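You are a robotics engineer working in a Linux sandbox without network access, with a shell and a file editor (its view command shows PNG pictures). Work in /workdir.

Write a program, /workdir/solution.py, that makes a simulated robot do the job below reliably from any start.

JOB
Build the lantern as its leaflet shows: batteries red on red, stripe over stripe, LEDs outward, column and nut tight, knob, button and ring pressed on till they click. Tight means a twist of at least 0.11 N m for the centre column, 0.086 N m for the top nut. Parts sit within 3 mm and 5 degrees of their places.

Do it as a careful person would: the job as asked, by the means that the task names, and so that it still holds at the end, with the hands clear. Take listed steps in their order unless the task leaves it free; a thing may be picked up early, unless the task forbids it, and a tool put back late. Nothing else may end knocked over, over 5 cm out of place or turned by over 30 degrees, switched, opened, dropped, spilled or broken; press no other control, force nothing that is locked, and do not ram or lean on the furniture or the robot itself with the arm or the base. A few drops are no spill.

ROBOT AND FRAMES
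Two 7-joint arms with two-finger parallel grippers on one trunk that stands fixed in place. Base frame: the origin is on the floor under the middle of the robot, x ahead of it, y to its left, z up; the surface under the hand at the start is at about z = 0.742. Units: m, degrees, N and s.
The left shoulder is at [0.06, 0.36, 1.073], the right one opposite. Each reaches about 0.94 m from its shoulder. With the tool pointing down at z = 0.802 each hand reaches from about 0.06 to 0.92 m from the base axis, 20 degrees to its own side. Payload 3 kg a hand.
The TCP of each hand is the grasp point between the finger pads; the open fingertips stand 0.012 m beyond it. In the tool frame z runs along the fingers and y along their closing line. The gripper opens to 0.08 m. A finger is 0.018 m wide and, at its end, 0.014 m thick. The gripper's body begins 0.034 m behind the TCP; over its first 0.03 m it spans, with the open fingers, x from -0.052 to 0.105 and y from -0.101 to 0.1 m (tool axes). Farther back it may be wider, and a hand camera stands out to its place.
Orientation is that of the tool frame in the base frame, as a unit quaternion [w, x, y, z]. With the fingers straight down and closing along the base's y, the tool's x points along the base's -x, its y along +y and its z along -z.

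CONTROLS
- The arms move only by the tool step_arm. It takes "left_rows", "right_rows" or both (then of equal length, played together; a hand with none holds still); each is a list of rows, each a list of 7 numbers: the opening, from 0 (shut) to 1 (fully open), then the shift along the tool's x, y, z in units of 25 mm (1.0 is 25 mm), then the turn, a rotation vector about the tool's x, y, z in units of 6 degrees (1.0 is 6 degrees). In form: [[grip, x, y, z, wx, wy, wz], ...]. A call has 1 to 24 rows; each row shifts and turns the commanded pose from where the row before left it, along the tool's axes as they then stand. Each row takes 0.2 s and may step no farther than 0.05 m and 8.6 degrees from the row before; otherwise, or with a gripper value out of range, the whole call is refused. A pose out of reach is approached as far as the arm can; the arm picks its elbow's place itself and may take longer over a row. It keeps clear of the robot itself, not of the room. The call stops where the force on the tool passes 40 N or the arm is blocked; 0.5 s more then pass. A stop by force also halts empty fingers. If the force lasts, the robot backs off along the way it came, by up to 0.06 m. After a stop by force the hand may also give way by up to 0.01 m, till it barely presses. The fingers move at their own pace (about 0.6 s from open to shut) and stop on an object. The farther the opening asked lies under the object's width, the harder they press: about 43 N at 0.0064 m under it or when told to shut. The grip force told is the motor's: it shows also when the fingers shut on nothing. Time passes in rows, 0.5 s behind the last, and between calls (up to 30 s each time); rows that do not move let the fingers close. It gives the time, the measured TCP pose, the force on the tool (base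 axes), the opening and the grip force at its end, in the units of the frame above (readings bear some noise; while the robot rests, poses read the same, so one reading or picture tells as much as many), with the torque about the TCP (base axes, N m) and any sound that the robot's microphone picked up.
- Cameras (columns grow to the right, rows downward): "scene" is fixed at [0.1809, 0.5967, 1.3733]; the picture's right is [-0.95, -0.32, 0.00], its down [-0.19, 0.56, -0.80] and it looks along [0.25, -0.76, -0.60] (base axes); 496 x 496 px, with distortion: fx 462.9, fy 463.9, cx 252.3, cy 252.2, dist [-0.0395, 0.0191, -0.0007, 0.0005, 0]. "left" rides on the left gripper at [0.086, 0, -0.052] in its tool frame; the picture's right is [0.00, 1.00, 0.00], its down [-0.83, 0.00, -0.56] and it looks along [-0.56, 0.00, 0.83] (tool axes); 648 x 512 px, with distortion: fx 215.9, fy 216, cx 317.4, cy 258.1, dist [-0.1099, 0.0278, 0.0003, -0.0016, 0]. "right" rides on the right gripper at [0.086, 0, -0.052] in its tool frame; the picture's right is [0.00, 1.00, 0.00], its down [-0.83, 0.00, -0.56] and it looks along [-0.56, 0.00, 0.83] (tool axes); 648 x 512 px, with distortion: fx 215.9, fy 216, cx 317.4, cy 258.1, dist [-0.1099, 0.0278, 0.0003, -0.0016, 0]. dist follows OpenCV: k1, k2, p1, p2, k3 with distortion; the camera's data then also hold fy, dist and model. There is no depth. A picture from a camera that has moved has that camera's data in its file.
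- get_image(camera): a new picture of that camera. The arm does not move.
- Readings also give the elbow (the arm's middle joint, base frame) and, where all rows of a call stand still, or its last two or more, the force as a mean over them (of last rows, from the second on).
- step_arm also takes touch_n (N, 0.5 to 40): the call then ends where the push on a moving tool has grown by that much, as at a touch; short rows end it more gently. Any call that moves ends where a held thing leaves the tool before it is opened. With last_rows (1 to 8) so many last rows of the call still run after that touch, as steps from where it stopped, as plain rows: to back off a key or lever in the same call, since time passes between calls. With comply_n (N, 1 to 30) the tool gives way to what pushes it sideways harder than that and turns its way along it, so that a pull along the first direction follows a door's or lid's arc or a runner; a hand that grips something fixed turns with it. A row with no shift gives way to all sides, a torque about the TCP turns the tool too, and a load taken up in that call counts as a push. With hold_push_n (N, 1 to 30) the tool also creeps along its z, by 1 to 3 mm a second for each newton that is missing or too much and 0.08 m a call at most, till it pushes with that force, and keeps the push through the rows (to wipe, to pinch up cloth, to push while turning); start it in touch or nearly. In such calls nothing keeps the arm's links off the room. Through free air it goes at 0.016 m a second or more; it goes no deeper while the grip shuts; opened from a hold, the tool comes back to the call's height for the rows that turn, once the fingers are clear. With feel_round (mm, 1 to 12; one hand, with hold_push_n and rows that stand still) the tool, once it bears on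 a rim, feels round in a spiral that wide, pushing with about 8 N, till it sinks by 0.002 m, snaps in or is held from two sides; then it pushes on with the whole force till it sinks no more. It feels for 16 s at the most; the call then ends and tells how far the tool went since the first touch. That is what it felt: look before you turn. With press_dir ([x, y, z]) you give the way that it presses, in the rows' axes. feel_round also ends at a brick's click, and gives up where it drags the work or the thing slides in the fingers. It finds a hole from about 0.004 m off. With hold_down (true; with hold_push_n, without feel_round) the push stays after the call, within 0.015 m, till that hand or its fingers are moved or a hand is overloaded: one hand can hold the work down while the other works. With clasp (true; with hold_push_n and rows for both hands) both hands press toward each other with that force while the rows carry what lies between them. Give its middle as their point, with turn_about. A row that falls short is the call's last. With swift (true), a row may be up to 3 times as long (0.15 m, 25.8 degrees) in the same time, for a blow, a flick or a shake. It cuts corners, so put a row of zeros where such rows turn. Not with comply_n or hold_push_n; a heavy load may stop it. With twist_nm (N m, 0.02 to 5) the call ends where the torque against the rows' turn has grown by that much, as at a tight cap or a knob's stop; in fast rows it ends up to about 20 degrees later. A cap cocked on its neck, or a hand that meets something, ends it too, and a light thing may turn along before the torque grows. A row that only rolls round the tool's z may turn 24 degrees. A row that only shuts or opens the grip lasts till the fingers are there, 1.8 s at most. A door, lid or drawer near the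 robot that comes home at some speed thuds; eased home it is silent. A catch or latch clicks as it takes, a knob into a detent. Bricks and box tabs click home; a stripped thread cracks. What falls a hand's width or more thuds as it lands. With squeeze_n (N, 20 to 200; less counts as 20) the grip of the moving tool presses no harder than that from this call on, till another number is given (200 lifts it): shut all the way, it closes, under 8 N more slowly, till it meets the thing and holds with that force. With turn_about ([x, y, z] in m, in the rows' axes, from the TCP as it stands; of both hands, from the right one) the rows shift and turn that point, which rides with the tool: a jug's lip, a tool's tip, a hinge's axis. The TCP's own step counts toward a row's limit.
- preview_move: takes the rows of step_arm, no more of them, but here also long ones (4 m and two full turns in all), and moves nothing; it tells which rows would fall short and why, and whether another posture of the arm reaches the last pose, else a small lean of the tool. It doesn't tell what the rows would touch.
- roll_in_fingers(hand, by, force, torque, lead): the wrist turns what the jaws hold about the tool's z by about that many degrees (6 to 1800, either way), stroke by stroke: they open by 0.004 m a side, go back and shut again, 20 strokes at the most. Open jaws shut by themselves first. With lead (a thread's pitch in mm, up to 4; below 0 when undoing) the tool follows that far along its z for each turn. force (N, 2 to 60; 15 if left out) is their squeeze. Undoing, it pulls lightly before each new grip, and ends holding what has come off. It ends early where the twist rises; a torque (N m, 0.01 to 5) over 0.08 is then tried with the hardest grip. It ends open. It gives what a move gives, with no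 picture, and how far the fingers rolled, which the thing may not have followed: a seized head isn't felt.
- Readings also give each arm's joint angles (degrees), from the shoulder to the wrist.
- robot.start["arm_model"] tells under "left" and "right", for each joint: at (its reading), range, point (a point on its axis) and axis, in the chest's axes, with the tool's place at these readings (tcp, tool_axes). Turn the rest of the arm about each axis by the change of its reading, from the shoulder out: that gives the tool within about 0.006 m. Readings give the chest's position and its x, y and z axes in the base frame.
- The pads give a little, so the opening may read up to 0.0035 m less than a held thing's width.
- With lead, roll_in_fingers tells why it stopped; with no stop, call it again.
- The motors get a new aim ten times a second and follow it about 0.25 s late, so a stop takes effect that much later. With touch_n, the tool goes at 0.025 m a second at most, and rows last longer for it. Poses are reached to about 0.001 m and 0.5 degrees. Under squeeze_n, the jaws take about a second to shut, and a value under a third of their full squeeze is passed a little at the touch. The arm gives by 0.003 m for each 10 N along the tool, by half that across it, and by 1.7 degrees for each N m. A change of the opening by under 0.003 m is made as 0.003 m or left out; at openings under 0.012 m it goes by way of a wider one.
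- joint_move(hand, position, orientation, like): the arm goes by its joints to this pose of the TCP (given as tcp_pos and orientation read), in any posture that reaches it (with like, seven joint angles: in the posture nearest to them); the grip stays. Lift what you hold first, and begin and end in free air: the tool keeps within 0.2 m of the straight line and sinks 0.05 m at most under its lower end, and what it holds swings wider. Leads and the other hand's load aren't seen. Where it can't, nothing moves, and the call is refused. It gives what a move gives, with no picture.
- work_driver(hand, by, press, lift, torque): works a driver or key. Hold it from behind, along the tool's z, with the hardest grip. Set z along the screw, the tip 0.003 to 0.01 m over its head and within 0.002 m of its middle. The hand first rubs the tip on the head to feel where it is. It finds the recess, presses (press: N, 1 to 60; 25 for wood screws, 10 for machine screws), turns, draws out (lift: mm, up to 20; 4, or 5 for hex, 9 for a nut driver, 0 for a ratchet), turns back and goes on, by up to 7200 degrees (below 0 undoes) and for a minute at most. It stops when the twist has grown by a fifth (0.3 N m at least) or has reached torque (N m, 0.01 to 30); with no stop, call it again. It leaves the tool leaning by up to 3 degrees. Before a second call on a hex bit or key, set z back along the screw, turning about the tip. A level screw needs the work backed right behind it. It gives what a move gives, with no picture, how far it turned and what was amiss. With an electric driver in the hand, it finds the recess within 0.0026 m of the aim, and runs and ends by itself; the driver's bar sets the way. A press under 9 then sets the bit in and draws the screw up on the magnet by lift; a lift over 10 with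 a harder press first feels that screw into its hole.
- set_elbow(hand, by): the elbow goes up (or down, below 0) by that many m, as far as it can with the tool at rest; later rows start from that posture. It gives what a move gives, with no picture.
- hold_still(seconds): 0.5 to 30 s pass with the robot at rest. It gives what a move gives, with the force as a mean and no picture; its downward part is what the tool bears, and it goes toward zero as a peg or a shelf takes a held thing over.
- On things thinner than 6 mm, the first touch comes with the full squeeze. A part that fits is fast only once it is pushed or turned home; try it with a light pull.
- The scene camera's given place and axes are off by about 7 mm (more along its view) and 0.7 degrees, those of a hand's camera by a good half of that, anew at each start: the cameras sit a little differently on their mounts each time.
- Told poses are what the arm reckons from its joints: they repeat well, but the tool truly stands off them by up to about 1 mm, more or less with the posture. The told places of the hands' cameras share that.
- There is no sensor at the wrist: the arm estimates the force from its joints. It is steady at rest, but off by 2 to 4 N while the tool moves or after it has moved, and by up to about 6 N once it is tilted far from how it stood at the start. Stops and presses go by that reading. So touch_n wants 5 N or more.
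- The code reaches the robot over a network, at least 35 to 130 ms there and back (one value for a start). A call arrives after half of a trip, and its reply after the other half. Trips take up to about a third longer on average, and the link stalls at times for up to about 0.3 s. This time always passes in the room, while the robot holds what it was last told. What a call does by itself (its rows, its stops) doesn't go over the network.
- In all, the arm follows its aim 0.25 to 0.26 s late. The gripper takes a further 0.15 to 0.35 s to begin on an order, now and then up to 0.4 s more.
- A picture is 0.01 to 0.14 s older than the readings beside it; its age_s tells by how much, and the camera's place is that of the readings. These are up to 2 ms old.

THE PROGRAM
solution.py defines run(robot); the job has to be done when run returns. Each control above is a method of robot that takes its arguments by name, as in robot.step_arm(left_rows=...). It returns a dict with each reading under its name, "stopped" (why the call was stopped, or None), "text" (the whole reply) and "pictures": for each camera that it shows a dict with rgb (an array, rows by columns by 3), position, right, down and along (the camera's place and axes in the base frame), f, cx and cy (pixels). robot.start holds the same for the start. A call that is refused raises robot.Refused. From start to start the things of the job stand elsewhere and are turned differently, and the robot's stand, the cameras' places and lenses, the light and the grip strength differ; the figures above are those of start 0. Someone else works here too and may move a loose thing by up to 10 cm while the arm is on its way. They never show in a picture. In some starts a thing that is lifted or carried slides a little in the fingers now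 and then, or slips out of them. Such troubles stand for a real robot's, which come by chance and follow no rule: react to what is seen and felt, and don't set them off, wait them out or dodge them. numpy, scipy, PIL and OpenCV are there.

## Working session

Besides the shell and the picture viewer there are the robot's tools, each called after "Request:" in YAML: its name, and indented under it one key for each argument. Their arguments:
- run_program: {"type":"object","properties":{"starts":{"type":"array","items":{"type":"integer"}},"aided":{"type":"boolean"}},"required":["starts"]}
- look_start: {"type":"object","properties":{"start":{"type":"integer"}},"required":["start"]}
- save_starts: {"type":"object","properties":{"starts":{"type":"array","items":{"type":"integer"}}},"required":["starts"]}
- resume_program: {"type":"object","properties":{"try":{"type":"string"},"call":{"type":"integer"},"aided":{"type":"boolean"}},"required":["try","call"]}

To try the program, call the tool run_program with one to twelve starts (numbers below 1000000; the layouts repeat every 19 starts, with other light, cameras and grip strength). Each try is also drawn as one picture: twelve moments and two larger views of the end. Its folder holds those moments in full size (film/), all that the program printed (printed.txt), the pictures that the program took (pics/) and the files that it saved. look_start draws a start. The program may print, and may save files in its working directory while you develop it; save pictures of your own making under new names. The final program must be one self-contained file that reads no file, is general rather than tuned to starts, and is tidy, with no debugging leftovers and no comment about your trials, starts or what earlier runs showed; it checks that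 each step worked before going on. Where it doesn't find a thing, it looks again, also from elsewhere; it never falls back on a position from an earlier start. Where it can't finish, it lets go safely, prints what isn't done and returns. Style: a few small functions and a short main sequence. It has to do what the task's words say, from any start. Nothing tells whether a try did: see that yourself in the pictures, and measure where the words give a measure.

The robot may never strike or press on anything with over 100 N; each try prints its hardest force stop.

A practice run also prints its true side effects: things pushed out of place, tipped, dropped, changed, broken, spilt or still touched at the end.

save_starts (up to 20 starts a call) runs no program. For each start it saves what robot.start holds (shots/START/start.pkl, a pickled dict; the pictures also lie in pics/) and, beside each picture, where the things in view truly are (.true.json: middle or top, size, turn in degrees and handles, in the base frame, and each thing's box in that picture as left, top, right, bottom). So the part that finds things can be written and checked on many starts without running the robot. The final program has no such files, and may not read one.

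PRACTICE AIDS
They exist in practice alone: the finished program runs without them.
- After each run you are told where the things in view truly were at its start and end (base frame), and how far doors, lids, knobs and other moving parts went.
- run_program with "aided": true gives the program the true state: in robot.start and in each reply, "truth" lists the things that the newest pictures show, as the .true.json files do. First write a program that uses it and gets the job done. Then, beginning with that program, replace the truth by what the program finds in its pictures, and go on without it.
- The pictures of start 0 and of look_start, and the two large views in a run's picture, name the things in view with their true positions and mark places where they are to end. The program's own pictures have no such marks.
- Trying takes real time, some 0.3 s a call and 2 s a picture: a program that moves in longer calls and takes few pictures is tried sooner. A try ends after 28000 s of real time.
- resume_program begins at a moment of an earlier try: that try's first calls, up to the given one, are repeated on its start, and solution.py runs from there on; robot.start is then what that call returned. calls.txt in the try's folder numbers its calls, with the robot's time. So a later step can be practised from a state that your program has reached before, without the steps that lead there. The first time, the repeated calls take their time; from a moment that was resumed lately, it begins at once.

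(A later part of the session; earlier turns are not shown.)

```bash
cd /workdir; grep -vE "^plan|opened|== state|truth guard" runs/021_start17/printed.txt | head -58 | cut -c1-250
```

```text
elbow [ 14.2  28.8  -0.4 111.1   0.5  40.3 -61.5] -> [ 14.2  28.8  -0.4 111.1   0.5  40.3 -61.5] dt 1.1 [0.  0.  0.2] ['right hand out of reach, approached as far as the arm can: row 1']
#352 grip pos [ 665.  -211.    91.2] F [-0.9 -3.8  0.5] T [0.32, 0.04, -0.04] w 0.0053 17.3 
#356 up pos [ 664.6 -211.7  140.9] F [-1.8 -1.3  1. ] T [0.05, -0.16, -0.01] w 0.0053 17.1 
[[0.665, -0.21, 0.843]]
elbow [ 25.   14.1   8.4 124.   -3.5  42.2 -40.3] -> [ 25.   14.1   8.4 124.   -3.5  42.2 -40.3] dt 0.9 [0.  0.  0.1] ['right hand out of reach, approached as far as the arm can: row 1']
lantern deck [-0.59  0.57  0.    0.    0.    0.16] 0.89
#367 in True [ 0.55 -0.13  0.3 ] pos [529.6 -52.  131.3] F [-2.3 -4.1  2.1] T [0.28, -0.21, -0.01] w 0.0053 17.3 
elbow [ 10.8  27.3  -1.  113.6   0.7  39.  -65.4] -> [ 10.8  27.3  -1.  113.6   0.7  39.  -65.4] dt 0.9 [0.  0.  0.2] ['right hand out of reach, approached as far as the arm can: row 1']
#377 grip pos [ 664.4 -254.9   90.8] F [-1.1 -3.   0.7] T [0.28, 0.06, -0.01] w 0.0059 16.8 
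#379 up pos [ 664.1 -254.9  141.1] F [ 0.8 -2.8  1.2] T [0.26, 0.2, -0.08] w 0.0059 17.0 
[[0.665, -0.252, 0.844]]
elbow [  19.8    5.1   13.7  136.9   -2.1   38.2 -130.8] -> [  19.8    5.1   13.7  136.9   -2.1   38.2 -130.8] dt 0.9 [0.  0.1 0.1] ['right hand out of reach, approached as far as the arm can: row 1']
lantern deck [ 0.49 -0.14  0.    0.    0.    0.  ] 0.97
#387 in True [ 0.    0.21 15.7 ] pos [476.6 -83.8 146.7] F [ 0.6 -1.9  2.3] T [0.06, -0.05, 0.1] w 0.0059 16.9 
#388 feel 9s [ 3.5  -1.89 -1.4 ] pos [480.1 -85.9 129.6] F [-0.8 -4.3  0.8] T [0.24, 0.02, -0.03] w 0.0059 17.2 ['the right tool went since the first touch: [0.0031, -0.0027, -0.0174]', 'stopped in row 2 (right hand): it sank and bears again, or is h
      ['the right tool went since the first touch: [0.0031, -0.0027, -0.0174]', 'stopped in row 2 (right hand): it sank and bears again, or is held from two sides; the commanded pose is now the measured one']
elbow [  7.2  26.8  -0.8 114.6   0.8  38.4 -69.1] -> [  7.2  26.8  -0.8 114.6   0.8  38.4 -69.1] dt 0.9 [0.1 0.1 0.2] ['right hand out of reach, approached as far as the arm can: row 1']
#398 grip pos [ 666.1 -292.3   91.2] F [-3.  -0.2  1.4] T [0.02, -0.25, 0.01] w 0.0053 18.5 
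#402 up pos [ 665.7 -291.6  140.5] F [-1.3 -1.5  0.6] T [-0.03, -0.19, -0.08] w 0.0053 18.0 
[[0.665, -0.293, 0.843]]
elbow [ 24.6   5.2   1.9 136.5  -0.7  38.3 115.9] -> [ 24.6   5.2   1.9 136.5  -0.7  38.3 115.9] dt 0.9 [0.  0.  0.2] ['right hand out of reach, approached as far as the arm can: row 1']
lantern deck [-0.34  0.59  0.    0.    0.   -0.11] 0.89
#411 in True [1.61 0.4  0.5 ] pos [ 509.8 -136.2  131.5] F [-2.  -3.2 -1.4] T [0.14, -0.04, -0.06] w 0.0053 17.7 
elbow [  3.5  26.3  -1.3 115.3   1.1  38.1   1.5] -> [  3.5  26.2  -1.3 115.3   1.1  38.1   1.5] dt 1.0 [-0.1  0.   0.1] ['right hand out of reach, approached as far as the arm can: row 1']
#419 grip pos [ 664.3 -335.6   91.5] F [-1.8 -1.2  1.6] T [-0.06, -0.13, 0.04] w 0.0053 16.8 
#423 up pos [ 665.6 -336.5  141.1] F [-2.4 -4.9 -0.5] T [0.49, -0.34, 0.0] w 0.0053 16.9 
[[0.666, -0.337, 0.843]]
elbow [ 19.8  14.    7.2 124.1  -2.3  41.9  42.2] -> [ 19.8  14.    7.2 124.1  -2.3  41.9  42.2] dt 0.9 [-0.1  0.   0. ] ['right hand out of reach, approached as far as the arm can: row 1']
lantern deck [ 0.12 -0.08  0.    0.    0.    0.18] 0.91
#431 in True [ 0.03 -3.41 16.4 ] pos [ 561.4 -107.7  147.4] F [-0.1 -2.5  1.3] T [0.21, 0.05, -0.08] w 0.0053 17.4 
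#432 feel 10s [-1.57  1.39  0.1 ] pos [ 559.8 -102.9  131.1] F [-1.8 -1.1  1.1] T [-0.06, -0.2, 0.01] w 0.0053 17.5 ['the right tool went since the first touch: [-0.0019, 0.0042, -0.0161]', 'stopped in row 2 (right hand): it sank and bears again, or 
      ['the right tool went since the first touch: [-0.0019, 0.0042, -0.0161]', 'stopped in row 2 (right hand): it sank and bears again, or is held from two sides; the commanded pose is now the measured one']
refit hood [0.48 1.06 0.   0.   0.   2.64] 0.59
#444 down False off [-0.21  0.14 -0.3 ] pos [ 404.1 -411.7   29.7] F [-1.5 -1.1  0.6] T [-0.05, -0.1, 0.03] w 0.0555 0.1 
#445 grip pos [ 404.  -411.8   29.6] F [-1.6 -1.4  0.6] T [0.01, -0.11, 0.01] w 0.0344 27.8 
#446 lifted pos [ 403.9 -412.6   79.5] F [-0.9 -2.6 -0.5] T [0.34, -0.15, 0.01] w 0.0344 27.8 
elbow [ 23.7  15.3   7.  113.7  -2.4  51.3   0.6] -> [ 23.7  15.3   7.  113.7  -2.4  51.3   0.6] dt 0.9 [-0.1  0.  -0.2] ['right hand out of reach, approached as far as the arm can: row 1']
lantern deck [0.54 0.03 0.   0.   0.   0.11] 0.99
#457 in True [-0.91 -0.78 32.8 ] pos [518.  -94.6 193.4] F [ 1.2 -2.1  3.1] T [0.24, -0.22, -0.04] w 0.0344 28.3 
#458 feel 5s [-0.01 -0.38 -0.4 ] pos [518.9 -94.2 160.2] F [ 0.  -2.2  0.6] T [0.07, -0.03, -0.05] w 0.0344 28.5 ['the right tool went since the first touch: [0.0009, 0.0006, -0.033]', 'stopped in row 2 (right hand): it sank and bears again, or is he
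      ['the right tool went since the first touch: [0.0009, 0.0006, -0.033]', 'stopped in row 2 (right hand): it sank and bears again, or is held from two sides; the commanded pose is now the measured one']
   truth lantern base [0.519, -0.095, 0.752] yaw 31.0 tilt 0 z [0, 20]
   truth lantern hood [0.518, -0.095, 0.887] yaw 135.0 tilt 0 z [131, 159]
refit nut [-0.8  -0.25  0.    0.    0.   -0.53] 0.61
#470 down False off [ 0.14 -0.17  0.2 ] pos [ 675.3 -100.8   17.2] F [-1.3 -0.7  2.2] T [-0.06, -0.02, -0.04] w 0.0452 0.0 
#471 grip pos [ 675.4 -100.8   17.3] F [-1.1 -1.3  1.7] T [-0.03, -0.04, 0.02] w 0.0291 27.5 
#472 lifted pos [ 674.8 -100.9   66.7] F [ 0.4 -2.1  1.2] T [0.24, 0.04, -0.07] w 0.0291 27.9 
elbow [ 22.5  13.7   8.2 112.3  -2.2  54.1   0.4] -> [ 22.5  13.7   8.2 112.4  -2.2  54.1   0.4] dt 0.9 [0.  0.  0.1] ['right hand out of reach, approached as far as the arm can: row 1']
lantern deck [ 0.  0.  0.  0.  0. -0.] 0.0
#481 in True [-1.54 -1.53 14.8 ] pos [517.9 -95.4 198.1] F [ 1.  -2.7  0.6] T [0.19, 0.04, -0.04] w 0.0291 28.1 
#482 feel 18s [ 3.36 -2.33  2.1 ] pos [522.8 -96.2 185.4] F [-5.8 -0.6 10.3] T [0.1, 0.04, -0.04] w 0.0289 27.9 ['the right tool went since the first touch: [0.0047, -0.0011, 0.0014]']
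      ['the right tool went since the first touch: [0.0047, -0.0011, 0.0014]']
   truth lantern base [0.519, -0.098, 0.754] yaw 56.0 tilt 2 z [0, 24]
   truth top nut [0.524, -0.097, 0.916] yaw -57.0 tilt 2 z [168, 181]
roll {'by': 1800, 'force': 15, 'torque': 0.05, 'lead': 1.25} dt 67 head -68 q7 98.2 [523.9 -96.9 182.9] Tz -0.05 ['fingers rolled: 640.0', 'strokes: 9']
roll {'by': 1800, 'force': 15, 'torque': 0.05, 'lead': 1.25} dt 61 head 52 q7 -19.2 [524.1 -97.7 182.1] Tz -0.02 ['fingers rolled: 300.0', 'strokes: 8']
roll {'by': 1800, 'force': 15, 'torque': 0.05, 'lead': 1.25} dt 60 head -69 q7 99.9 [524.5 -97.4 179.2] Tz 0.0 ['fingers rolled: 661.0', 'strokes: 6']
roll {'by': 1800, 'force': 15, 'torque': 0.05, 'lead': 1.25} dt 66 head 52 q7 -18.5 [524.3 -97.3 176.6] Tz 0.06 ['fingers rolled: 600.0', 'strokes: 6']
```

```bash
cd /workdir && ls -la && ls src && wc -l src/* *.py && cat src/a_geom.py src/b_vision.py
```

```text
total 252
drwxr-xr-x  9 agent agent  4096 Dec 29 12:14 .
drwxr-xr-x 22 root  root   4096 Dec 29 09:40 ..
-rw-r--r--  1 agent agent  3042 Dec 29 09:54 ba.py
-rwxr-xr-x  1 agent agent    63 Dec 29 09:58 build.sh
-rw-r--r--  1 agent agent  1239 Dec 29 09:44 cam.py
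-rw-r--r--  1 agent agent   687 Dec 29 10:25 detect_show.py
-rw-r--r--  1 agent agent  1355 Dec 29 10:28 detect_test.py
-rw-r--r--  1 agent agent  2197 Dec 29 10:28 dev.py
-rw-r--r--  1 agent agent  1779 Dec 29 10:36 e1.py
-rw-r--r--  1 agent agent  3548 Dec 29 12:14 e10.py
-rw-r--r--  1 agent agent  1207 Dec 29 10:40 e2.py
-rw-r--r--  1 agent agent  1609 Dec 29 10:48 e3.py
-rw-r--r--  1 agent agent  1779 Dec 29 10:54 e4.py
-rw-r--r--  1 agent agent   393 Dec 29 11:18 e5.py
-rw-r--r--  1 agent agent   509 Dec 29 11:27 e6.py
-rw-r--r--  1 agent agent  1295 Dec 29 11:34 e7.py
-rw-r--r--  1 agent agent  1797 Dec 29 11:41 e8.py
-rw-r--r--  1 agent agent  1570 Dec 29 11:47 e9.py
-rw-r--r--  1 agent agent   735 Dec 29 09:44 exp1.py
-rw-r--r--  1 agent agent  2602 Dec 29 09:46 exp2.py
-rw-r--r--  1 agent agent  1788 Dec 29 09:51 exp3.py
-rw-r--r--  1 agent agent  1680 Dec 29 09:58 exp4.py
-rw-r--r--  1 agent agent  1267 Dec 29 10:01 exp5.py
-rw-r--r--  1 agent agent   451 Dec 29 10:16 exp6.py
-rw-r--r--  1 agent agent  3109 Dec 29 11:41 explib.py
-rw-r--r--  1 agent agent  1452 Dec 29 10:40 harness.py
-rw-r--r--  1 agent agent  1058 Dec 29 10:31 layouts.py
-rw-r--r--  1 agent agent  2154 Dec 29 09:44 lib0.py
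-rw-r--r--  1 agent agent  1598 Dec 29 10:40 logrobot.py
-rw-r--r--  1 agent agent  3006 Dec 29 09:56 meas1.py
-rw-r--r--  1 agent agent  1636 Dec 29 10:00 meas2.py
-rw-r--r--  1 agent agent  1390 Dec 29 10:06 meas3.py
-rw-r--r--  1 agent agent  3390 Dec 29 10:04 meas4.py
-rw-r--r--  1 agent agent   536 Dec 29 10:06 meas5.py
-rw-r--r--  1 agent agent   784 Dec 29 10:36 mk.py
-rw-r--r--  1 agent agent   994 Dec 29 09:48 mont.py
drwxr-xr-x  2 agent agent  4096 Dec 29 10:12 old
-rw-r--r--  1 agent agent   844 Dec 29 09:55 ortho.py
drwxr-xr-x  2 agent agent  4096 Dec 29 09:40 pics
-rw-r--r--  1 agent agent   894 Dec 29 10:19 rect.py
drwxr-xr-x 33 agent agent  4096 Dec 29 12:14 runs
drwxr-xr-x 21 agent agent  4096 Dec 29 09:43 shots
-rw-r--r--  1 agent agent 63515 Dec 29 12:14 solution.py
drwxr-xr-x  2 agent agent  4096 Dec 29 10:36 src
drwxr-xr-x  3 agent agent  4096 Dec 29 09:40 start0
-rw-r--r--  1 agent agent   732 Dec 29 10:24 t.py
drwxr-xr-x  2 agent agent  4096 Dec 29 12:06 tmp
-rw-r--r--  1 agent agent   965 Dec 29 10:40 trace.py
a_geom.py
b_vision.py
c_parts.py
d_arm.py
e_find.py
f_skills.py
    65 src/a_geom.py
   174 src/b_vision.py
    63 src/c_parts.py
   193 src/d_arm.py
   142 src/e_find.py
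    98 src/f_skills.py
    58 ba.py
    30 cam.py
    15 detect_show.py
    25 detect_test.py
    49 dev.py
    28 e1.py
    51 e10.py
    21 e2.py
    26 e3.py
    30 e4.py
     8 e5.py
    10 e6.py
    18 e7.py
    26 e8.py
    26 e9.py
    17 exp1.py
    52 exp2.py
    38 exp3.py
    30 exp4.py
    29 exp5.py
     9 exp6.py
    50 explib.py
    23 harness.py
    21 layouts.py
    52 lib0.py
    28 logrobot.py
    48 meas1.py
    16 meas2.py
    33 meas3.py
    59 meas4.py
    14 meas5.py
    16 mk.py
    18 mont.py
    17 ortho.py
    19 rect.py
   894 solution.py
    12 t.py
    13 trace.py
  2664 total
import functools
import itertools
import time
from dataclasses import dataclass

import cv2
import numpy as np
from scipy import ndimage
from scipy.spatial.transform import Rotation

MM = 0.001


# ---------------------------------------------------------------- frames

def frame(pos=(0, 0, 0), yaw=0.0, pitch=0.0, roll=0.0):
    """A 4 x 4 pose; the turns (degrees) are about z, then the new y, then the new x."""
    T = np.eye(4)
    T[:3, :3] = Rotation.from_euler("ZYX", [yaw, pitch, roll], degrees=True).as_matrix()
    T[:3, 3] = pos
    return T


def twist(x):
    """The pose for a small shift x[:3] and a rotation vector x[3:]."""
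    T = np.eye(4)
    T[:3, :3] = cv2.Rodrigues(np.array(x[3:6], float))[0]
    T[:3, 3] = x[:3]
    return T


def inv(T):
    return np.linalg.inv(T)


def apply(T, points):
    return np.asarray(points) @ T[:3, :3].T + T[:3, 3]


def moved(T, shift):
    """T, shifted along the base axes."""
    T = T.copy()
    T[:3, 3] += shift
    return T


def raised(T, height):
    return moved(T, (0, 0, height))


def yaw_of(T):
    return np.degrees(np.arctan2(T[1, 0], T[0, 0]))


def tilt_of(T):
    return np.degrees(np.arccos(np.clip(T[2, 2], -1, 1)))


def wrap(angle, period=360.0):
    return (angle + period / 2) % period - period / 2


def norm(v):
    return np.linalg.norm(v, axis=-1)

# ---------------------------------------------------------------- pictures and outline fitting

CAMERA = frame((0.0864, 0, -0.0512), 0, -34.21) @ frame(yaw=90)
# Weights of red, green, blue and of thin bright lines, by which an outline stands out.
LIGHT, DARK, RIDGE = np.array([[.8, .2, 0, 0], [-.3, -.3, -.4, 0], [0, 0, 0, 2.]])
GREEN, RED, BLUE = np.array([[0, 1., -1, 0], [.35, -.35, 0, 0], [0, 0, 1, 0]])
WARM, YELLOW = np.array([[1., 0, -1, 0], [.5, .5, -1, 0]])


def cylinder(radius, z0, z1=None, x=0.0, y=0.0):
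    """Corner points of an upright cylinder, or of a disc; sizes in mm."""
    a = np.linspace(0, 2 * np.pi, 40, endpoint=False)
    rims = [np.c_[x + radius * np.cos(a), y + radius * np.sin(a), np.full(40, z)] for z in (z0, z1) if z is not None]
    return np.vstack(rims) * MM


def block(sx, sy, z0, z1=None, x=0.0, y=0.0, corner=0.0):
    """Corner points of a block with rounded upright edges, or of a flat patch; sizes in mm."""
    a = np.radians(np.concatenate([90 * k + np.linspace(0, 90, 7 if corner else 1) for k in range(4)]))
    signs = np.repeat([[1, 1], [-1, 1], [-1, -1], [1, -1]], len(a) // 4, axis=0)
    xy = signs * [sx / 2 - corner, sy / 2 - corner] + corner * np.c_[np.cos(a), np.sin(a)] + [x, y]
    return np.vstack([np.c_[xy, np.full(len(xy), z)] for z in (z0, z1) if z is not None]) * MM


class View:
    """A hand camera's picture, freed of lens distortion, with the tool pose at which it was taken."""

    def __init__(self, picture, tool, width, mount):
        self.K = np.array([[picture["f"], 0, picture["cx"]], [0, picture["fy"], picture["cy"]], [0, 0, 1]])
        size = picture["rgb"].shape[1::-1]
        maps = cv2.initUndistortRectifyMap(self.K, np.array(picture["dist"], float), None, self.K, size, cv2.CV_32FC1)
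        rgb = cv2.remap(picture["rgb"].astype(np.float32), *maps, cv2.INTER_CUBIC)
        lines = cv2.morphologyEx(cv2.GaussianBlur(rgb[..., 0], (0, 0), 0.8), cv2.MORPH_TOPHAT,
                                 cv2.getStructuringElement(cv2.MORPH_ELLIPSE, (9, 9)))
        self.image = np.dstack([rgb, lines])
        self.tool, self.width, self.mount = tool, width, mount

    @property
    def camera(self):
        return self.tool @ self.mount

    def pixels(self, points):
        """Pixels of points that are given in the camera's frame."""
        return points[..., :2] / np.maximum(points[..., 2:], 1e-3) * self.K.diagonal()[:2] + self.K[:2, 2]

    def project(self, points):
        return self.pixels(apply(inv(self.camera), points))

    def sample(self, uv, image=None):
        uv = uv.astype(np.float32)
        if image is None:
            return cv2.remap(self.image, uv[..., 0], uv[..., 1], cv2.INTER_CUBIC)
        return cv2.remap(image, uv[..., 0], uv[..., 1], cv2.INTER_NEAREST)

    def open_pixels(self, covers=()):
        """A mask of what is hidden neither by the hand nor by convex covers, given by their corners."""
        mask = np.zeros(self.image.shape[:2], np.uint8)
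        mask[4:-4, 4:-4] = 1
        half = self.width / 2 / MM
        hand = [block(44, 200, -34, -40)]
        for side in (1, -1):
            hand += [block(17.6, 14.2, -5.8, 10, y=side * (half + 7.1)),
                     np.vstack([block(17.6, 6, -5.8, y=side * (half + 11.5)), block(21, 26, -34, y=side * (half + 13)),
                                block(21, 12, -20, y=side * (half + 20))])]
        for corners in [apply(self.tool, piece) for piece in hand] + list(covers):
            hull = cv2.convexHull(self.project(corners).round().astype(np.int32))
            cv2.fillConvexPoly(mask, hull, 0)
        return cv2.erode(mask, np.ones((3, 3), np.uint8))


def outline(view, corners, to_camera, spacing=2.0):
    """Points along the outline of a convex piece, their pixels, and the outward normals there."""
    uv = view.pixels(apply(to_camera, corners))
    a = cv2.convexHull(uv.astype(np.float32), returnPoints=False).ravel()
    b = np.roll(a, -1)
    length = norm(uv[b] - uv[a]) + 1e-9
    ends = np.cumsum(length)
    count = int(np.clip(ends[-1] / spacing, 12, 250))
    at = (np.arange(count) + 0.5) * ends[-1] / count
    k = np.searchsorted(ends, at)
    t = ((ends[k] - at) / length[k])[:, None]
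    points = t * corners[a[k]] + (1 - t) * corners[b[k]]
    along = (uv[b[k]] - uv[a[k]]) / length[k, None]
    return points, view.pixels(apply(to_camera, points)), np.c_[along[:, 1], -along[:, 0]]


def find_edges(view, pieces, to_camera, reach, mask=None):
    """Looks across each outline for the step in its colour: model points, edge pixels, normals, step sizes."""
    steps = np.arange(-reach - 1.5, reach + 1.51, 0.5)
    found = []
    for corners, colour in pieces:
        points, uv, normal = outline(view, corners, to_camera)
        profile = view.sample(uv[:, None] + steps[None, :, None] * normal[:, None])
        slope = -ndimage.gaussian_filter1d(profile, 1.5, axis=1, order=1, mode="nearest") * 2
        slope = slope @ colour if colour is not None else norm(slope[..., :3])
        k = np.argmax(slope[:, 2:-2] * (1 - 0.4 * (steps[2:-2] / (reach + 1)) ** 2), axis=1) + 2
        rows = np.arange(len(k))
        k = k - 1 + np.argmax([slope[rows, k + d] for d in (-1, 0, 1)], axis=0)
        before, peak, after = (slope[rows, k + d] for d in (-1, 0, 1))
        offset = steps[k] + 0.25 * (before - after) / np.minimum(before - 2 * peak + after, -1e-6)
        strength = np.where((peak >= before) & (peak >= after), peak, 0)
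        keep = np.ones(len(k), bool) if mask is None else view.sample(uv[None], mask)[0] > 0
        edge = uv + np.clip(offset, -99, 99)[:, None] * normal
        found.append([column[keep] for column in (points, edge, normal, strength)])
    return [np.concatenate(column) for column in zip(*found)]


def fit(sightings, spread, reaches=(8, 4, 2.5, 2), weakest=2.5):
    """Fits parameters x, from zero and of the given spread, so that outlines lie on edges.

    A sighting is (view, mask, pieces, place), where place(x) is the pieces' pose in the camera's frame.
    Returns x and, for each sighting, the share of its outline that is matched.
    """
    spread = np.array(spread, float)
    x = np.zeros(len(spread))
    for reach in reaches:
        edges = [find_edges(view, pieces, place(x * spread), reach, mask) for view, mask, pieces, place in sightings]
        trust = [np.clip(e[3] / weakest - 0.5, 0, 1.5) / 1.5 for e in edges]

        def misfit(x):
            return [((view.pixels(apply(place(x * spread), points)) - uv) * normal).sum(1)
                    for (view, _, _, place), (points, uv, normal, _) in zip(sightings, edges)]

        r = np.concatenate(misfit(x))
        J = np.array([(np.concatenate(misfit(x + 0.01 * e)) - r) / 0.01 for e in np.eye(len(x))]).T
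        step = np.zeros(len(x))
        for scale in np.geomspace(reach, max(reach / 4, 0.5), 6):
            weight = np.concatenate(trust) / (1 + ((r + J @ step) / scale) ** 2) ** 2
            step = -np.linalg.solve(J.T @ (J * weight[:, None]) + np.eye(len(x)), J.T @ (weight * r) + x)
        x = x + step
    return x * spread, [float(np.sum(t * (np.abs(r) < 1.2)) / max(len(t), 10)) for t, r in zip(trust, misfit(x))]


def fit_standing(views, pieces, pose, covers=(), shift=0.004, turn=0.1, **options):
    """The pose of a thing that stands level, near the given one, and the share of its outline that is matched."""
    def placed(x):
        return pose @ twist([x[0], x[1], 0, 0, 0, x[2]])

    sightings = [(v, v.open_pixels(covers), pieces, lambda x, c=inv(v.camera): c @ placed(x)) for v in views]
    x, shares = fit(sightings, [shift, shift, turn], **options)
    return placed(x), float(np.mean(shares))


def finger_pieces(width):
    half = width / 2 / MM
    return [piece for side in (1, -1) for piece in (
        (block(18.9, 8.8, -4.5, 9.8, x=-0.65, y=side * (half + 5.0)), DARK),
        (block(0, 5.05, -4.5, 10.0, x=8.8, y=side * (half + 11.92)), LIGHT))]


def mount_by_fingers(view):
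    """A first guess of how a camera sits on its hand."""
    tries = []
    for dx, dy in itertools.product((-0.006, 0, 0.006), repeat=2):
        start = CAMERA @ frame((dx, dy, 0))
        x, shares = fit([(view, None, finger_pieces(view.width), lambda x: inv(start @ frame(x)))], [0.005] * 3,
                        reaches=(12, 8, 4, 2))
        tries.append((shares[0], start @ frame(x)))
    return max(tries, key=lambda t: t[0])[1]


def calibrate(views, things):
    """How a camera truly sits on its hand, from the fingers and from things (pieces, pose) seen from several sides."""
    start = views[0].mount
    sightings = []
    for view in views:
        sightings.append((view, None, finger_pieces(view.width), lambda x: inv(start @ twist(x[:6]))))
        mask = view.open_pixels()
        for k, (pieces, pose) in enumerate(things):
            def place(x, tool=view.tool, pose=pose, k=6 + 3 * k):
                return inv(tool @ start @ twist(x[:6])) @ pose @ twist([x[k], x[k + 1], 0, 0, 0, x[k + 2]])
            sightings.append((view, mask, pieces, place))
    x, _ = fit(sightings, [0.004] * 3 + [0.007] * 3 + [0.004, 0.004, 0.05] * len(things), reaches=(8, 4, 2.5, 2))
    return start @ twist(x[:6])
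```

```bash
cd /workdir && cat src/c_parts.py src/d_arm.py
```

```text
# ---------------------------------------------------------------- the things (mm, from the middle of their foot)

@dataclass
class Kind:
    looks: list             # convex pieces, each with the colour step at its outline
    body: list              # blocks (sx, sy, z0, z1, corner, x, y) that it fills
    key: tuple = None       # a flat outline and its colour step, by which it is searched
    yaws: tuple = (0,)      # turns of the key that are tried
    faces: int = 1          # turns that the key cannot tell apart
    least: float = 0.45     # the score from which it counts as found


def round_body(diameter, z0, z1, x=0.0, y=0.0):
    return diameter, diameter, z0, z1, diameter / 2, x, y


SOCKETS = [(31, 31), (-31, 31), (-31, -31), (31, -31)]
BOARD_SLOTS, ROD_HOLES, COLUMN_HOLE = (63, 21, -21, -63), (105, 63, 21, -21), -67
SHEET = frame(pitch=-60) @ frame((0.15, 0, 0))
RING_AT_REST = frame((0, 0, 0.0055), 0, -9)
RING = [(cylinder(18, 0), YELLOW), (cylinder(12, 0), -YELLOW),
        (apply(frame(pitch=90), cylinder(8.5, 17, 32)), YELLOW)]

KINDS = {
    "mat": Kind([(block(666, 830, 0), -WARM)],
                [(2000, 200, 0, 900, 0, 0, -650), (200, 2000, 0, 900, 0, 450), (700, 400, 0, 110, 0, 100, 670)],
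                (block(666, 830, 0), -WARM), least=0),
    "leaflet": Kind([(apply(SHEET, block(300, 420, 0)), LIGHT)], [(200, 420, 0, 10, 0, 100)],
                    (block(24, 420, 0, x=12), LIGHT), tuple(range(-24, 25, 2)), least=0),
    "rod rack": Kind([(block(52, 258, 0, 6), WARM)], [(52, 258, 0, 6), (24, 212, 0, 30, 0, 0, 19), round_body(7, 0, 20, 4, -111)],
                     (block(52, 258, 6), WARM), (-6, -3, 0, 3, 6), least=0.3),
    "board rack": Kind([(block(52, 162, 0, 6), WARM)], [(52, 162, 0, 6), (18, 158, 0, 19)],
                       (block(52, 162, 6), WARM), (-6, -3, 0, 3, 6), least=0.3),
    "deck": Kind([(block(99.2, 99.2, 0, 35.3, corner=15.6), GREEN), (cylinder(25.7, 35.3, 49.4), LIGHT),
                  (cylinder(4.25, 49.4), DARK), (cylinder(2.65, 35.3, 43.8, y=40), RED)]
                 + [(block(14.9, 2.45, 49.4, y=y), DARK) for y in (15, -15)]
                 + [(block(2.45, 14.9, 49.4, x=x), DARK) for x in (15, -15)]
                 + [(cylinder(3.1, 50.7, x=x, y=y), DARK) for x, y in SOCKETS],
                 [(100, 100, 0, 37, 15), round_body(52, 0, 51), round_body(6, 0, 46, 0, 40), round_body(6, 0, 46, 0, -40)]
                 + [round_body(13, 0, 52, x, y) for x, y in SOCKETS],
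                 (block(99, 99, 28, corner=15), GREEN), tuple(range(0, 90, 9)), 4, 0.3),
    "hood": Kind([(np.vstack([cylinder(54, 0, 7), cylinder(17.5, 26)]), GREEN), (cylinder(4.3, 26), DARK)],
                 [round_body(108, 0, 9), round_body(72, 0, 16), round_body(36, 0, 28)], (cylinder(54, 5), GREEN), least=0.3),
    "base": Kind([(np.vstack([block(99, 99, 0, 10.5, corner=15), block(92, 92, 19, corner=11)]), GREEN),
                  (cylinder(6.9, 15), RED), (cylinder(4.5, 15), DARK),
                  (block(12, 18, 4, x=25, y=19.3), RED), (block(12, 18, 4, x=25, y=-19.3), RED)],
                 [(100, 100, 0, 20, 15)], (block(97, 97, 12, corner=14), GREEN), tuple(range(0, 90, 9)), 4, 0.3),
    "battery": Kind([(block(65, 22, 0, 35), -BLUE), (block(13, 22, 0, 35, x=26), RED)], [(65, 22, 0, 36)],
                    (cylinder(11, 26, x=26), RED), faces=24),
    "retainer": Kind([(cylinder(25, 0, 13), LIGHT), (cylinder(7.5, 13), DARK)], [round_body(50, 0, 14)],
                     (cylinder(25, 11), LIGHT)),
    "ring": Kind([(apply(RING_AT_REST, corners), colour) for corners, colour in RING],
                 [round_body(37, 0, 11), (18, 18, 0, 18, 0, 24)], (cylinder(18, 5), YELLOW), faces=18),
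    "nut": Kind([(cylinder(14.7, 0, 11), DARK)], [round_body(30, 0, 12)], (cylinder(14.7, 8), DARK)),
    "button": Kind([(cylinder(7, 0, 13), RED)], [round_body(14, 0, 14)], (cylinder(7.5, 8), RED)),
    "knob": Kind([(cylinder(8.5, 0, 12), DARK)], [round_body(17, 0, 14)], (cylinder(9, 8), DARK)),
    "globe": Kind([(cylinder(29, 0, 91), LIGHT), (cylinder(29.2, 91), RIDGE), (cylinder(26.3, 91), -RIDGE)],
                  [round_body(58, 0, 92)], (cylinder(30.5, 91), RIDGE), least=0.2),
    "board": Kind([(block(1.6, 14, 0, 70), LIGHT)], [(4, 15, 0, 70)]),
    "rod": Kind([(cylinder(3, 0, 91), None)], [round_body(7, 0, 91)]),
    "column": Kind([(cylinder(3.5, 0, 54), None), (cylinder(8, 54, 116), None), (cylinder(3.5, 135, 176), None)],
                   [round_body(8, 0, 176), round_body(18, 54, 135)]),
}
# ---------------------------------------------------------------- room to move

TABLE = 0.742


def lattice(x0, x1, y0, y1, z0, z1, step):
    """Points on the faces of a box; sizes in mm."""
    axes = [np.linspace(a, b, int(np.ceil(abs(b - a) / step)) + 1) for a, b in ((x0, x1), (y0, y1), (z0, z1))]
    points = np.stack(np.meshgrid(*axes), -1).reshape(-1, 3)
    return points[((points == [x0, y0, z0]) | (points == [x1, y1, z1])).any(1)] * MM


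@functools.cache
def hand_points(opening):
    """Points on the hand's surface, in the tool's frame."""
    half = opening / 2 / MM
    finger = np.vstack([lattice(-9, 9, half, half + 14.2, -6, 12, 4), lattice(-10, 10, half, half + 21, -14, -6, 6),
                        lattice(-11, 11, half, half + 27, -34, -14, 7)])
    body = [lattice(-21, 21, -101, 101, -45, -34, 8), lattice(-32, 32, -101, 101, -95, -60, 12),
            lattice(-52, -25, -17, 17, -75, -41, 7), lattice(70, 107, -23, 23, -85, -42, 10),
            lattice(30, 70, -12, 12, -100, -70, 12), lattice(-50, 50, -50, 50, -260, -100, 25)]
    return np.vstack([finger, finger * [1, -1, 1]] + body)


class Solid:
    """A block with rounded upright edges that a hand must keep off; sizes in mm."""

    def __init__(self, pose, sx, sy, z0, z1, corner=0.0, x=0.0, y=0.0):
        self.pose = pose @ frame(np.array([x, y, (z0 + z1) / 2]) * MM)
        self.half, self.corner = np.array([sx, sy, z1 - z0]) / 2 * MM, corner * MM

    def distance(self, points):
        beyond = np.abs((points - self.pose[:3, 3]) @ self.pose[:3, :3]) - self.half
        flat = beyond[:, :2] + self.corner
        side = norm(np.maximum(flat, 0)) + np.minimum(flat.max(1), 0) - self.corner
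        return np.hypot(np.maximum(side, 0), np.maximum(beyond[:, 2], 0)) + np.minimum(np.maximum(side, beyond[:, 2]), 0)


def clearance(tool, points, solids, enough=0.03):
    """How near the points, which ride with the tool, come to any of the solids."""
    near = [s for s in solids if s.distance(apply(tool, [[0, 0, -0.09]]))[0] < 0.28]
    points = apply(tool, points)
    return min([enough] + [s.distance(points).min() for s in near])


# ---------------------------------------------------------------- arms

def pointing(pos, yaw=0.0, lean=0.0, sway=0.0):
    """Tool pose with the fingers down; a lean takes the wrist back from the camera's side, a sway to a finger's side."""
    return frame(pos, yaw, 180 - lean, sway)


def heading(tool):
    return np.degrees(np.arctan2(-tool[0, 1], tool[1, 1]))


def between(a, b, step=0.04, turn=8.0, spin=0.0):
    """Poses on the straight way from a to b, without a; spin is the part of the turn that is about the vertical."""
    rotation = Rotation.from_matrix(a[:3, :3].T @ (frame(yaw=-spin) @ b)[:3, :3]).as_rotvec()
    shift = b[:3, 3] - a[:3, 3]
    count = max(1, int(np.ceil(max(norm(shift) / step, (np.degrees(norm(rotation)) + abs(spin)) / turn))))
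    poses = []
    for t in np.arange(1, count + 1) / count:
        poses.append(frame(yaw=spin * t) @ a @ twist([0, 0, 0, *rotation * t]))
        poses[-1][:3, 3] = a[:3, 3] + shift * t
    return poses


class Chain:
    """An arm's joints, to tell what it reaches with ease."""

    def __init__(self, model, chest, side):
        self.rest, self.limits = np.array(model["at"]), np.array(model["range"])
        self.points, self.axes = np.array(model["point"]) + chest, np.array(model["axis"])
        self.tool = frame(np.array(model["tcp"]) + chest)
        self.tool[:3, :3] = Rotation.from_matrix(np.array(model["tool_axes"]).T).as_matrix()
        self.sign = 1 if side == "right" else -1

    def bearing(self, tool):
        offset = tool[:3, 3] - self.points[0]
        return np.degrees(np.arctan2(offset[1], offset[0]))

    def wound(self, tool):
        """The tool's heading, counted the way round that the wrist can turn."""
        middle = self.bearing(tool) + 45 * self.sign
        return middle + wrap(heading(tool) - middle)

    def forward(self, joints):
        T, points, axes = np.eye(4), [], []
        for point, axis, angle in zip(self.points, self.axes, np.radians(joints - self.rest)):
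            points.append(apply(T, point))
            axes.append(T[:3, :3] @ axis)
            turn = twist([0, 0, 0, *axis * angle])
            turn[:3, 3] = point - turn[:3, :3] @ point
            T = T @ turn
        return T @ self.tool, np.array(points), np.array(axes)

    def toward(self, joints, tool, mobility=1):
        """The least change of the joints that brings the hand to a nearby pose; None if they don't get there."""
        for _ in range(25):
            now, points, axes = self.forward(joints)
            error = np.r_[tool[:3, 3] - now[:3, 3], 0.3 * cv2.Rodrigues(tool[:3, :3] @ now[:3, :3].T)[0].ravel()]
            if norm(error) < 0.001:
                return joints
            J = np.vstack([np.cross(axes, now[:3, 3] - points).T, 0.3 * axes.T]) * mobility
            step = np.degrees(J.T @ np.linalg.solve(J @ J.T + 1e-4 * np.eye(6), error))
            joints = joints + step / max(1, np.abs(step).max() / 25)
        return None

    def solve(self, tool):
        """Joint angles for a tool pose with the elbow up, or None."""
        bearing = self.bearing(tool)
        guess = np.array([self.sign * bearing, 25, 0, 105, 0, 50, self.sign * (bearing - self.wound(tool))])
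        return self.toward(guess, tool, [1, 1, 0, 1, 1, 1, 1])

    def ease(self, joints):
        """Degrees left to the nearest joint limit, stretched elbow or straight wrist; below 0 if out of reach."""
        if joints is None:
            return -90.0
        return min((joints - self.limits[:, 0]).min(), (self.limits[:, 1] - joints).min(), joints[3] - 30, joints[5] - 5)

    def balls(self, joints):
        """Centres and radii of balls that wrap the elbow, the forearm and the wrist."""
        tool, points, axes = self.forward(joints)
        back, inward, wrist = -self.sign * axes[4], self.sign * axes[5], points[5]
        centres = [points[3] + 0.06 * axes[3], points[3] - 0.06 * axes[3], wrist + 0.29 * back, wrist + 0.22 * back,
                   wrist + 0.16 * back + 0.05 * inward, wrist + 0.08 * back + 0.07 * inward, wrist + 0.075 * inward, wrist,
                   points[6] - 0.08 * tool[:3, 2], points[6] - 0.125 * tool[:3, 2]]
        return np.array(centres), np.array([65, 65, 65, 62, 55, 50, 60, 60, 55, 55]) * MM

    def clearance(self, joints, solids):
        centres, radii = self.balls(joints)
        return min((solid.distance(centres) - radii).min() for solid in solids)


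class Arm:
    def __init__(self, robot, side):
        self.robot, self.side = robot, side
        self.chain = Chain(robot.start["arm_model"][side], np.array(robot.start["chest position"]), side)
        self.home = pointing((0.42, -0.37 * self.chain.sign, 1.13))
        self.mount, self.opening, self.heard = CAMERA, 0.08, ""
        self.read(robot.start)

    def read(self, reply):
        self.reply = reply
        w, x, y, z = reply[self.side + "_orientation"]
        self.pose = frame(reply[self.side + "_tcp_pos"])
        self.pose[:3, :3] = Rotation.from_quat([x, y, z, w]).as_matrix()
        self.force = np.array(reply[self.side + "_force"], float)
        self.width = reply[self.side + "_gripper_width"]
        self.joints = np.array(reply[self.side + "_joint angles"], float)
        return reply

    def row(self, a, b):
        d = inv(a) @ b
        turn = Rotation.from_matrix(d[:3, :3]).as_rotvec(degrees=True)
        return [float(v) for v in (self.opening / 0.08, *d[:3, 3] / 0.025, *turn / 6)]

    def follow(self, poses, **options):
        """Leads the tool through the poses; False if it was stopped on the way."""
        rows = [self.row(a, b) for a, b in zip([self.pose] + poses, poses)]
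        for i in range(0, len(rows), 24):
            if self.read(self.robot.step_arm(**{self.side + "_rows": rows[i:i + 24]}, **options))["stopped"]:
                return False
        return True

    def way(self, targets, **pace):
        poses = []
        for a, b in zip([self.pose] + list(targets), targets):
            poses += between(a, b, spin=self.chain.wound(b) - self.chain.wound(a), **pace)
        return poses

    def move(self, *targets, step=0.04, turn=8.0, **options):
        return self.follow(self.way(targets, step=step, turn=turn) + [targets[-1]] * 2, **options)

    def settle(self, goal, within=0.0003):
        """Goes to the goal and takes out what the joints fall short by."""
        for _ in range(4):
            self.move(goal, step=0.01)
            if norm((goal - self.pose)[:3, 3] * [1, 1, 0.4]) < within:
                break

    def probe(self, goal, force=6.0, step=0.002):
        """Goes slowly to the goal, unless the tool is pushed back by the force; tells if it was."""
        return not self.follow(between(self.pose, goal, step), touch_n=force)

    def grip(self, opening, **options):
        self.opening = opening
        self.follow([self.pose], **options)

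    def look(self):
        picture = self.robot.get_image(camera=self.side)["pictures"][self.side]
        return View(picture, self.pose, self.width, self.mount)
```

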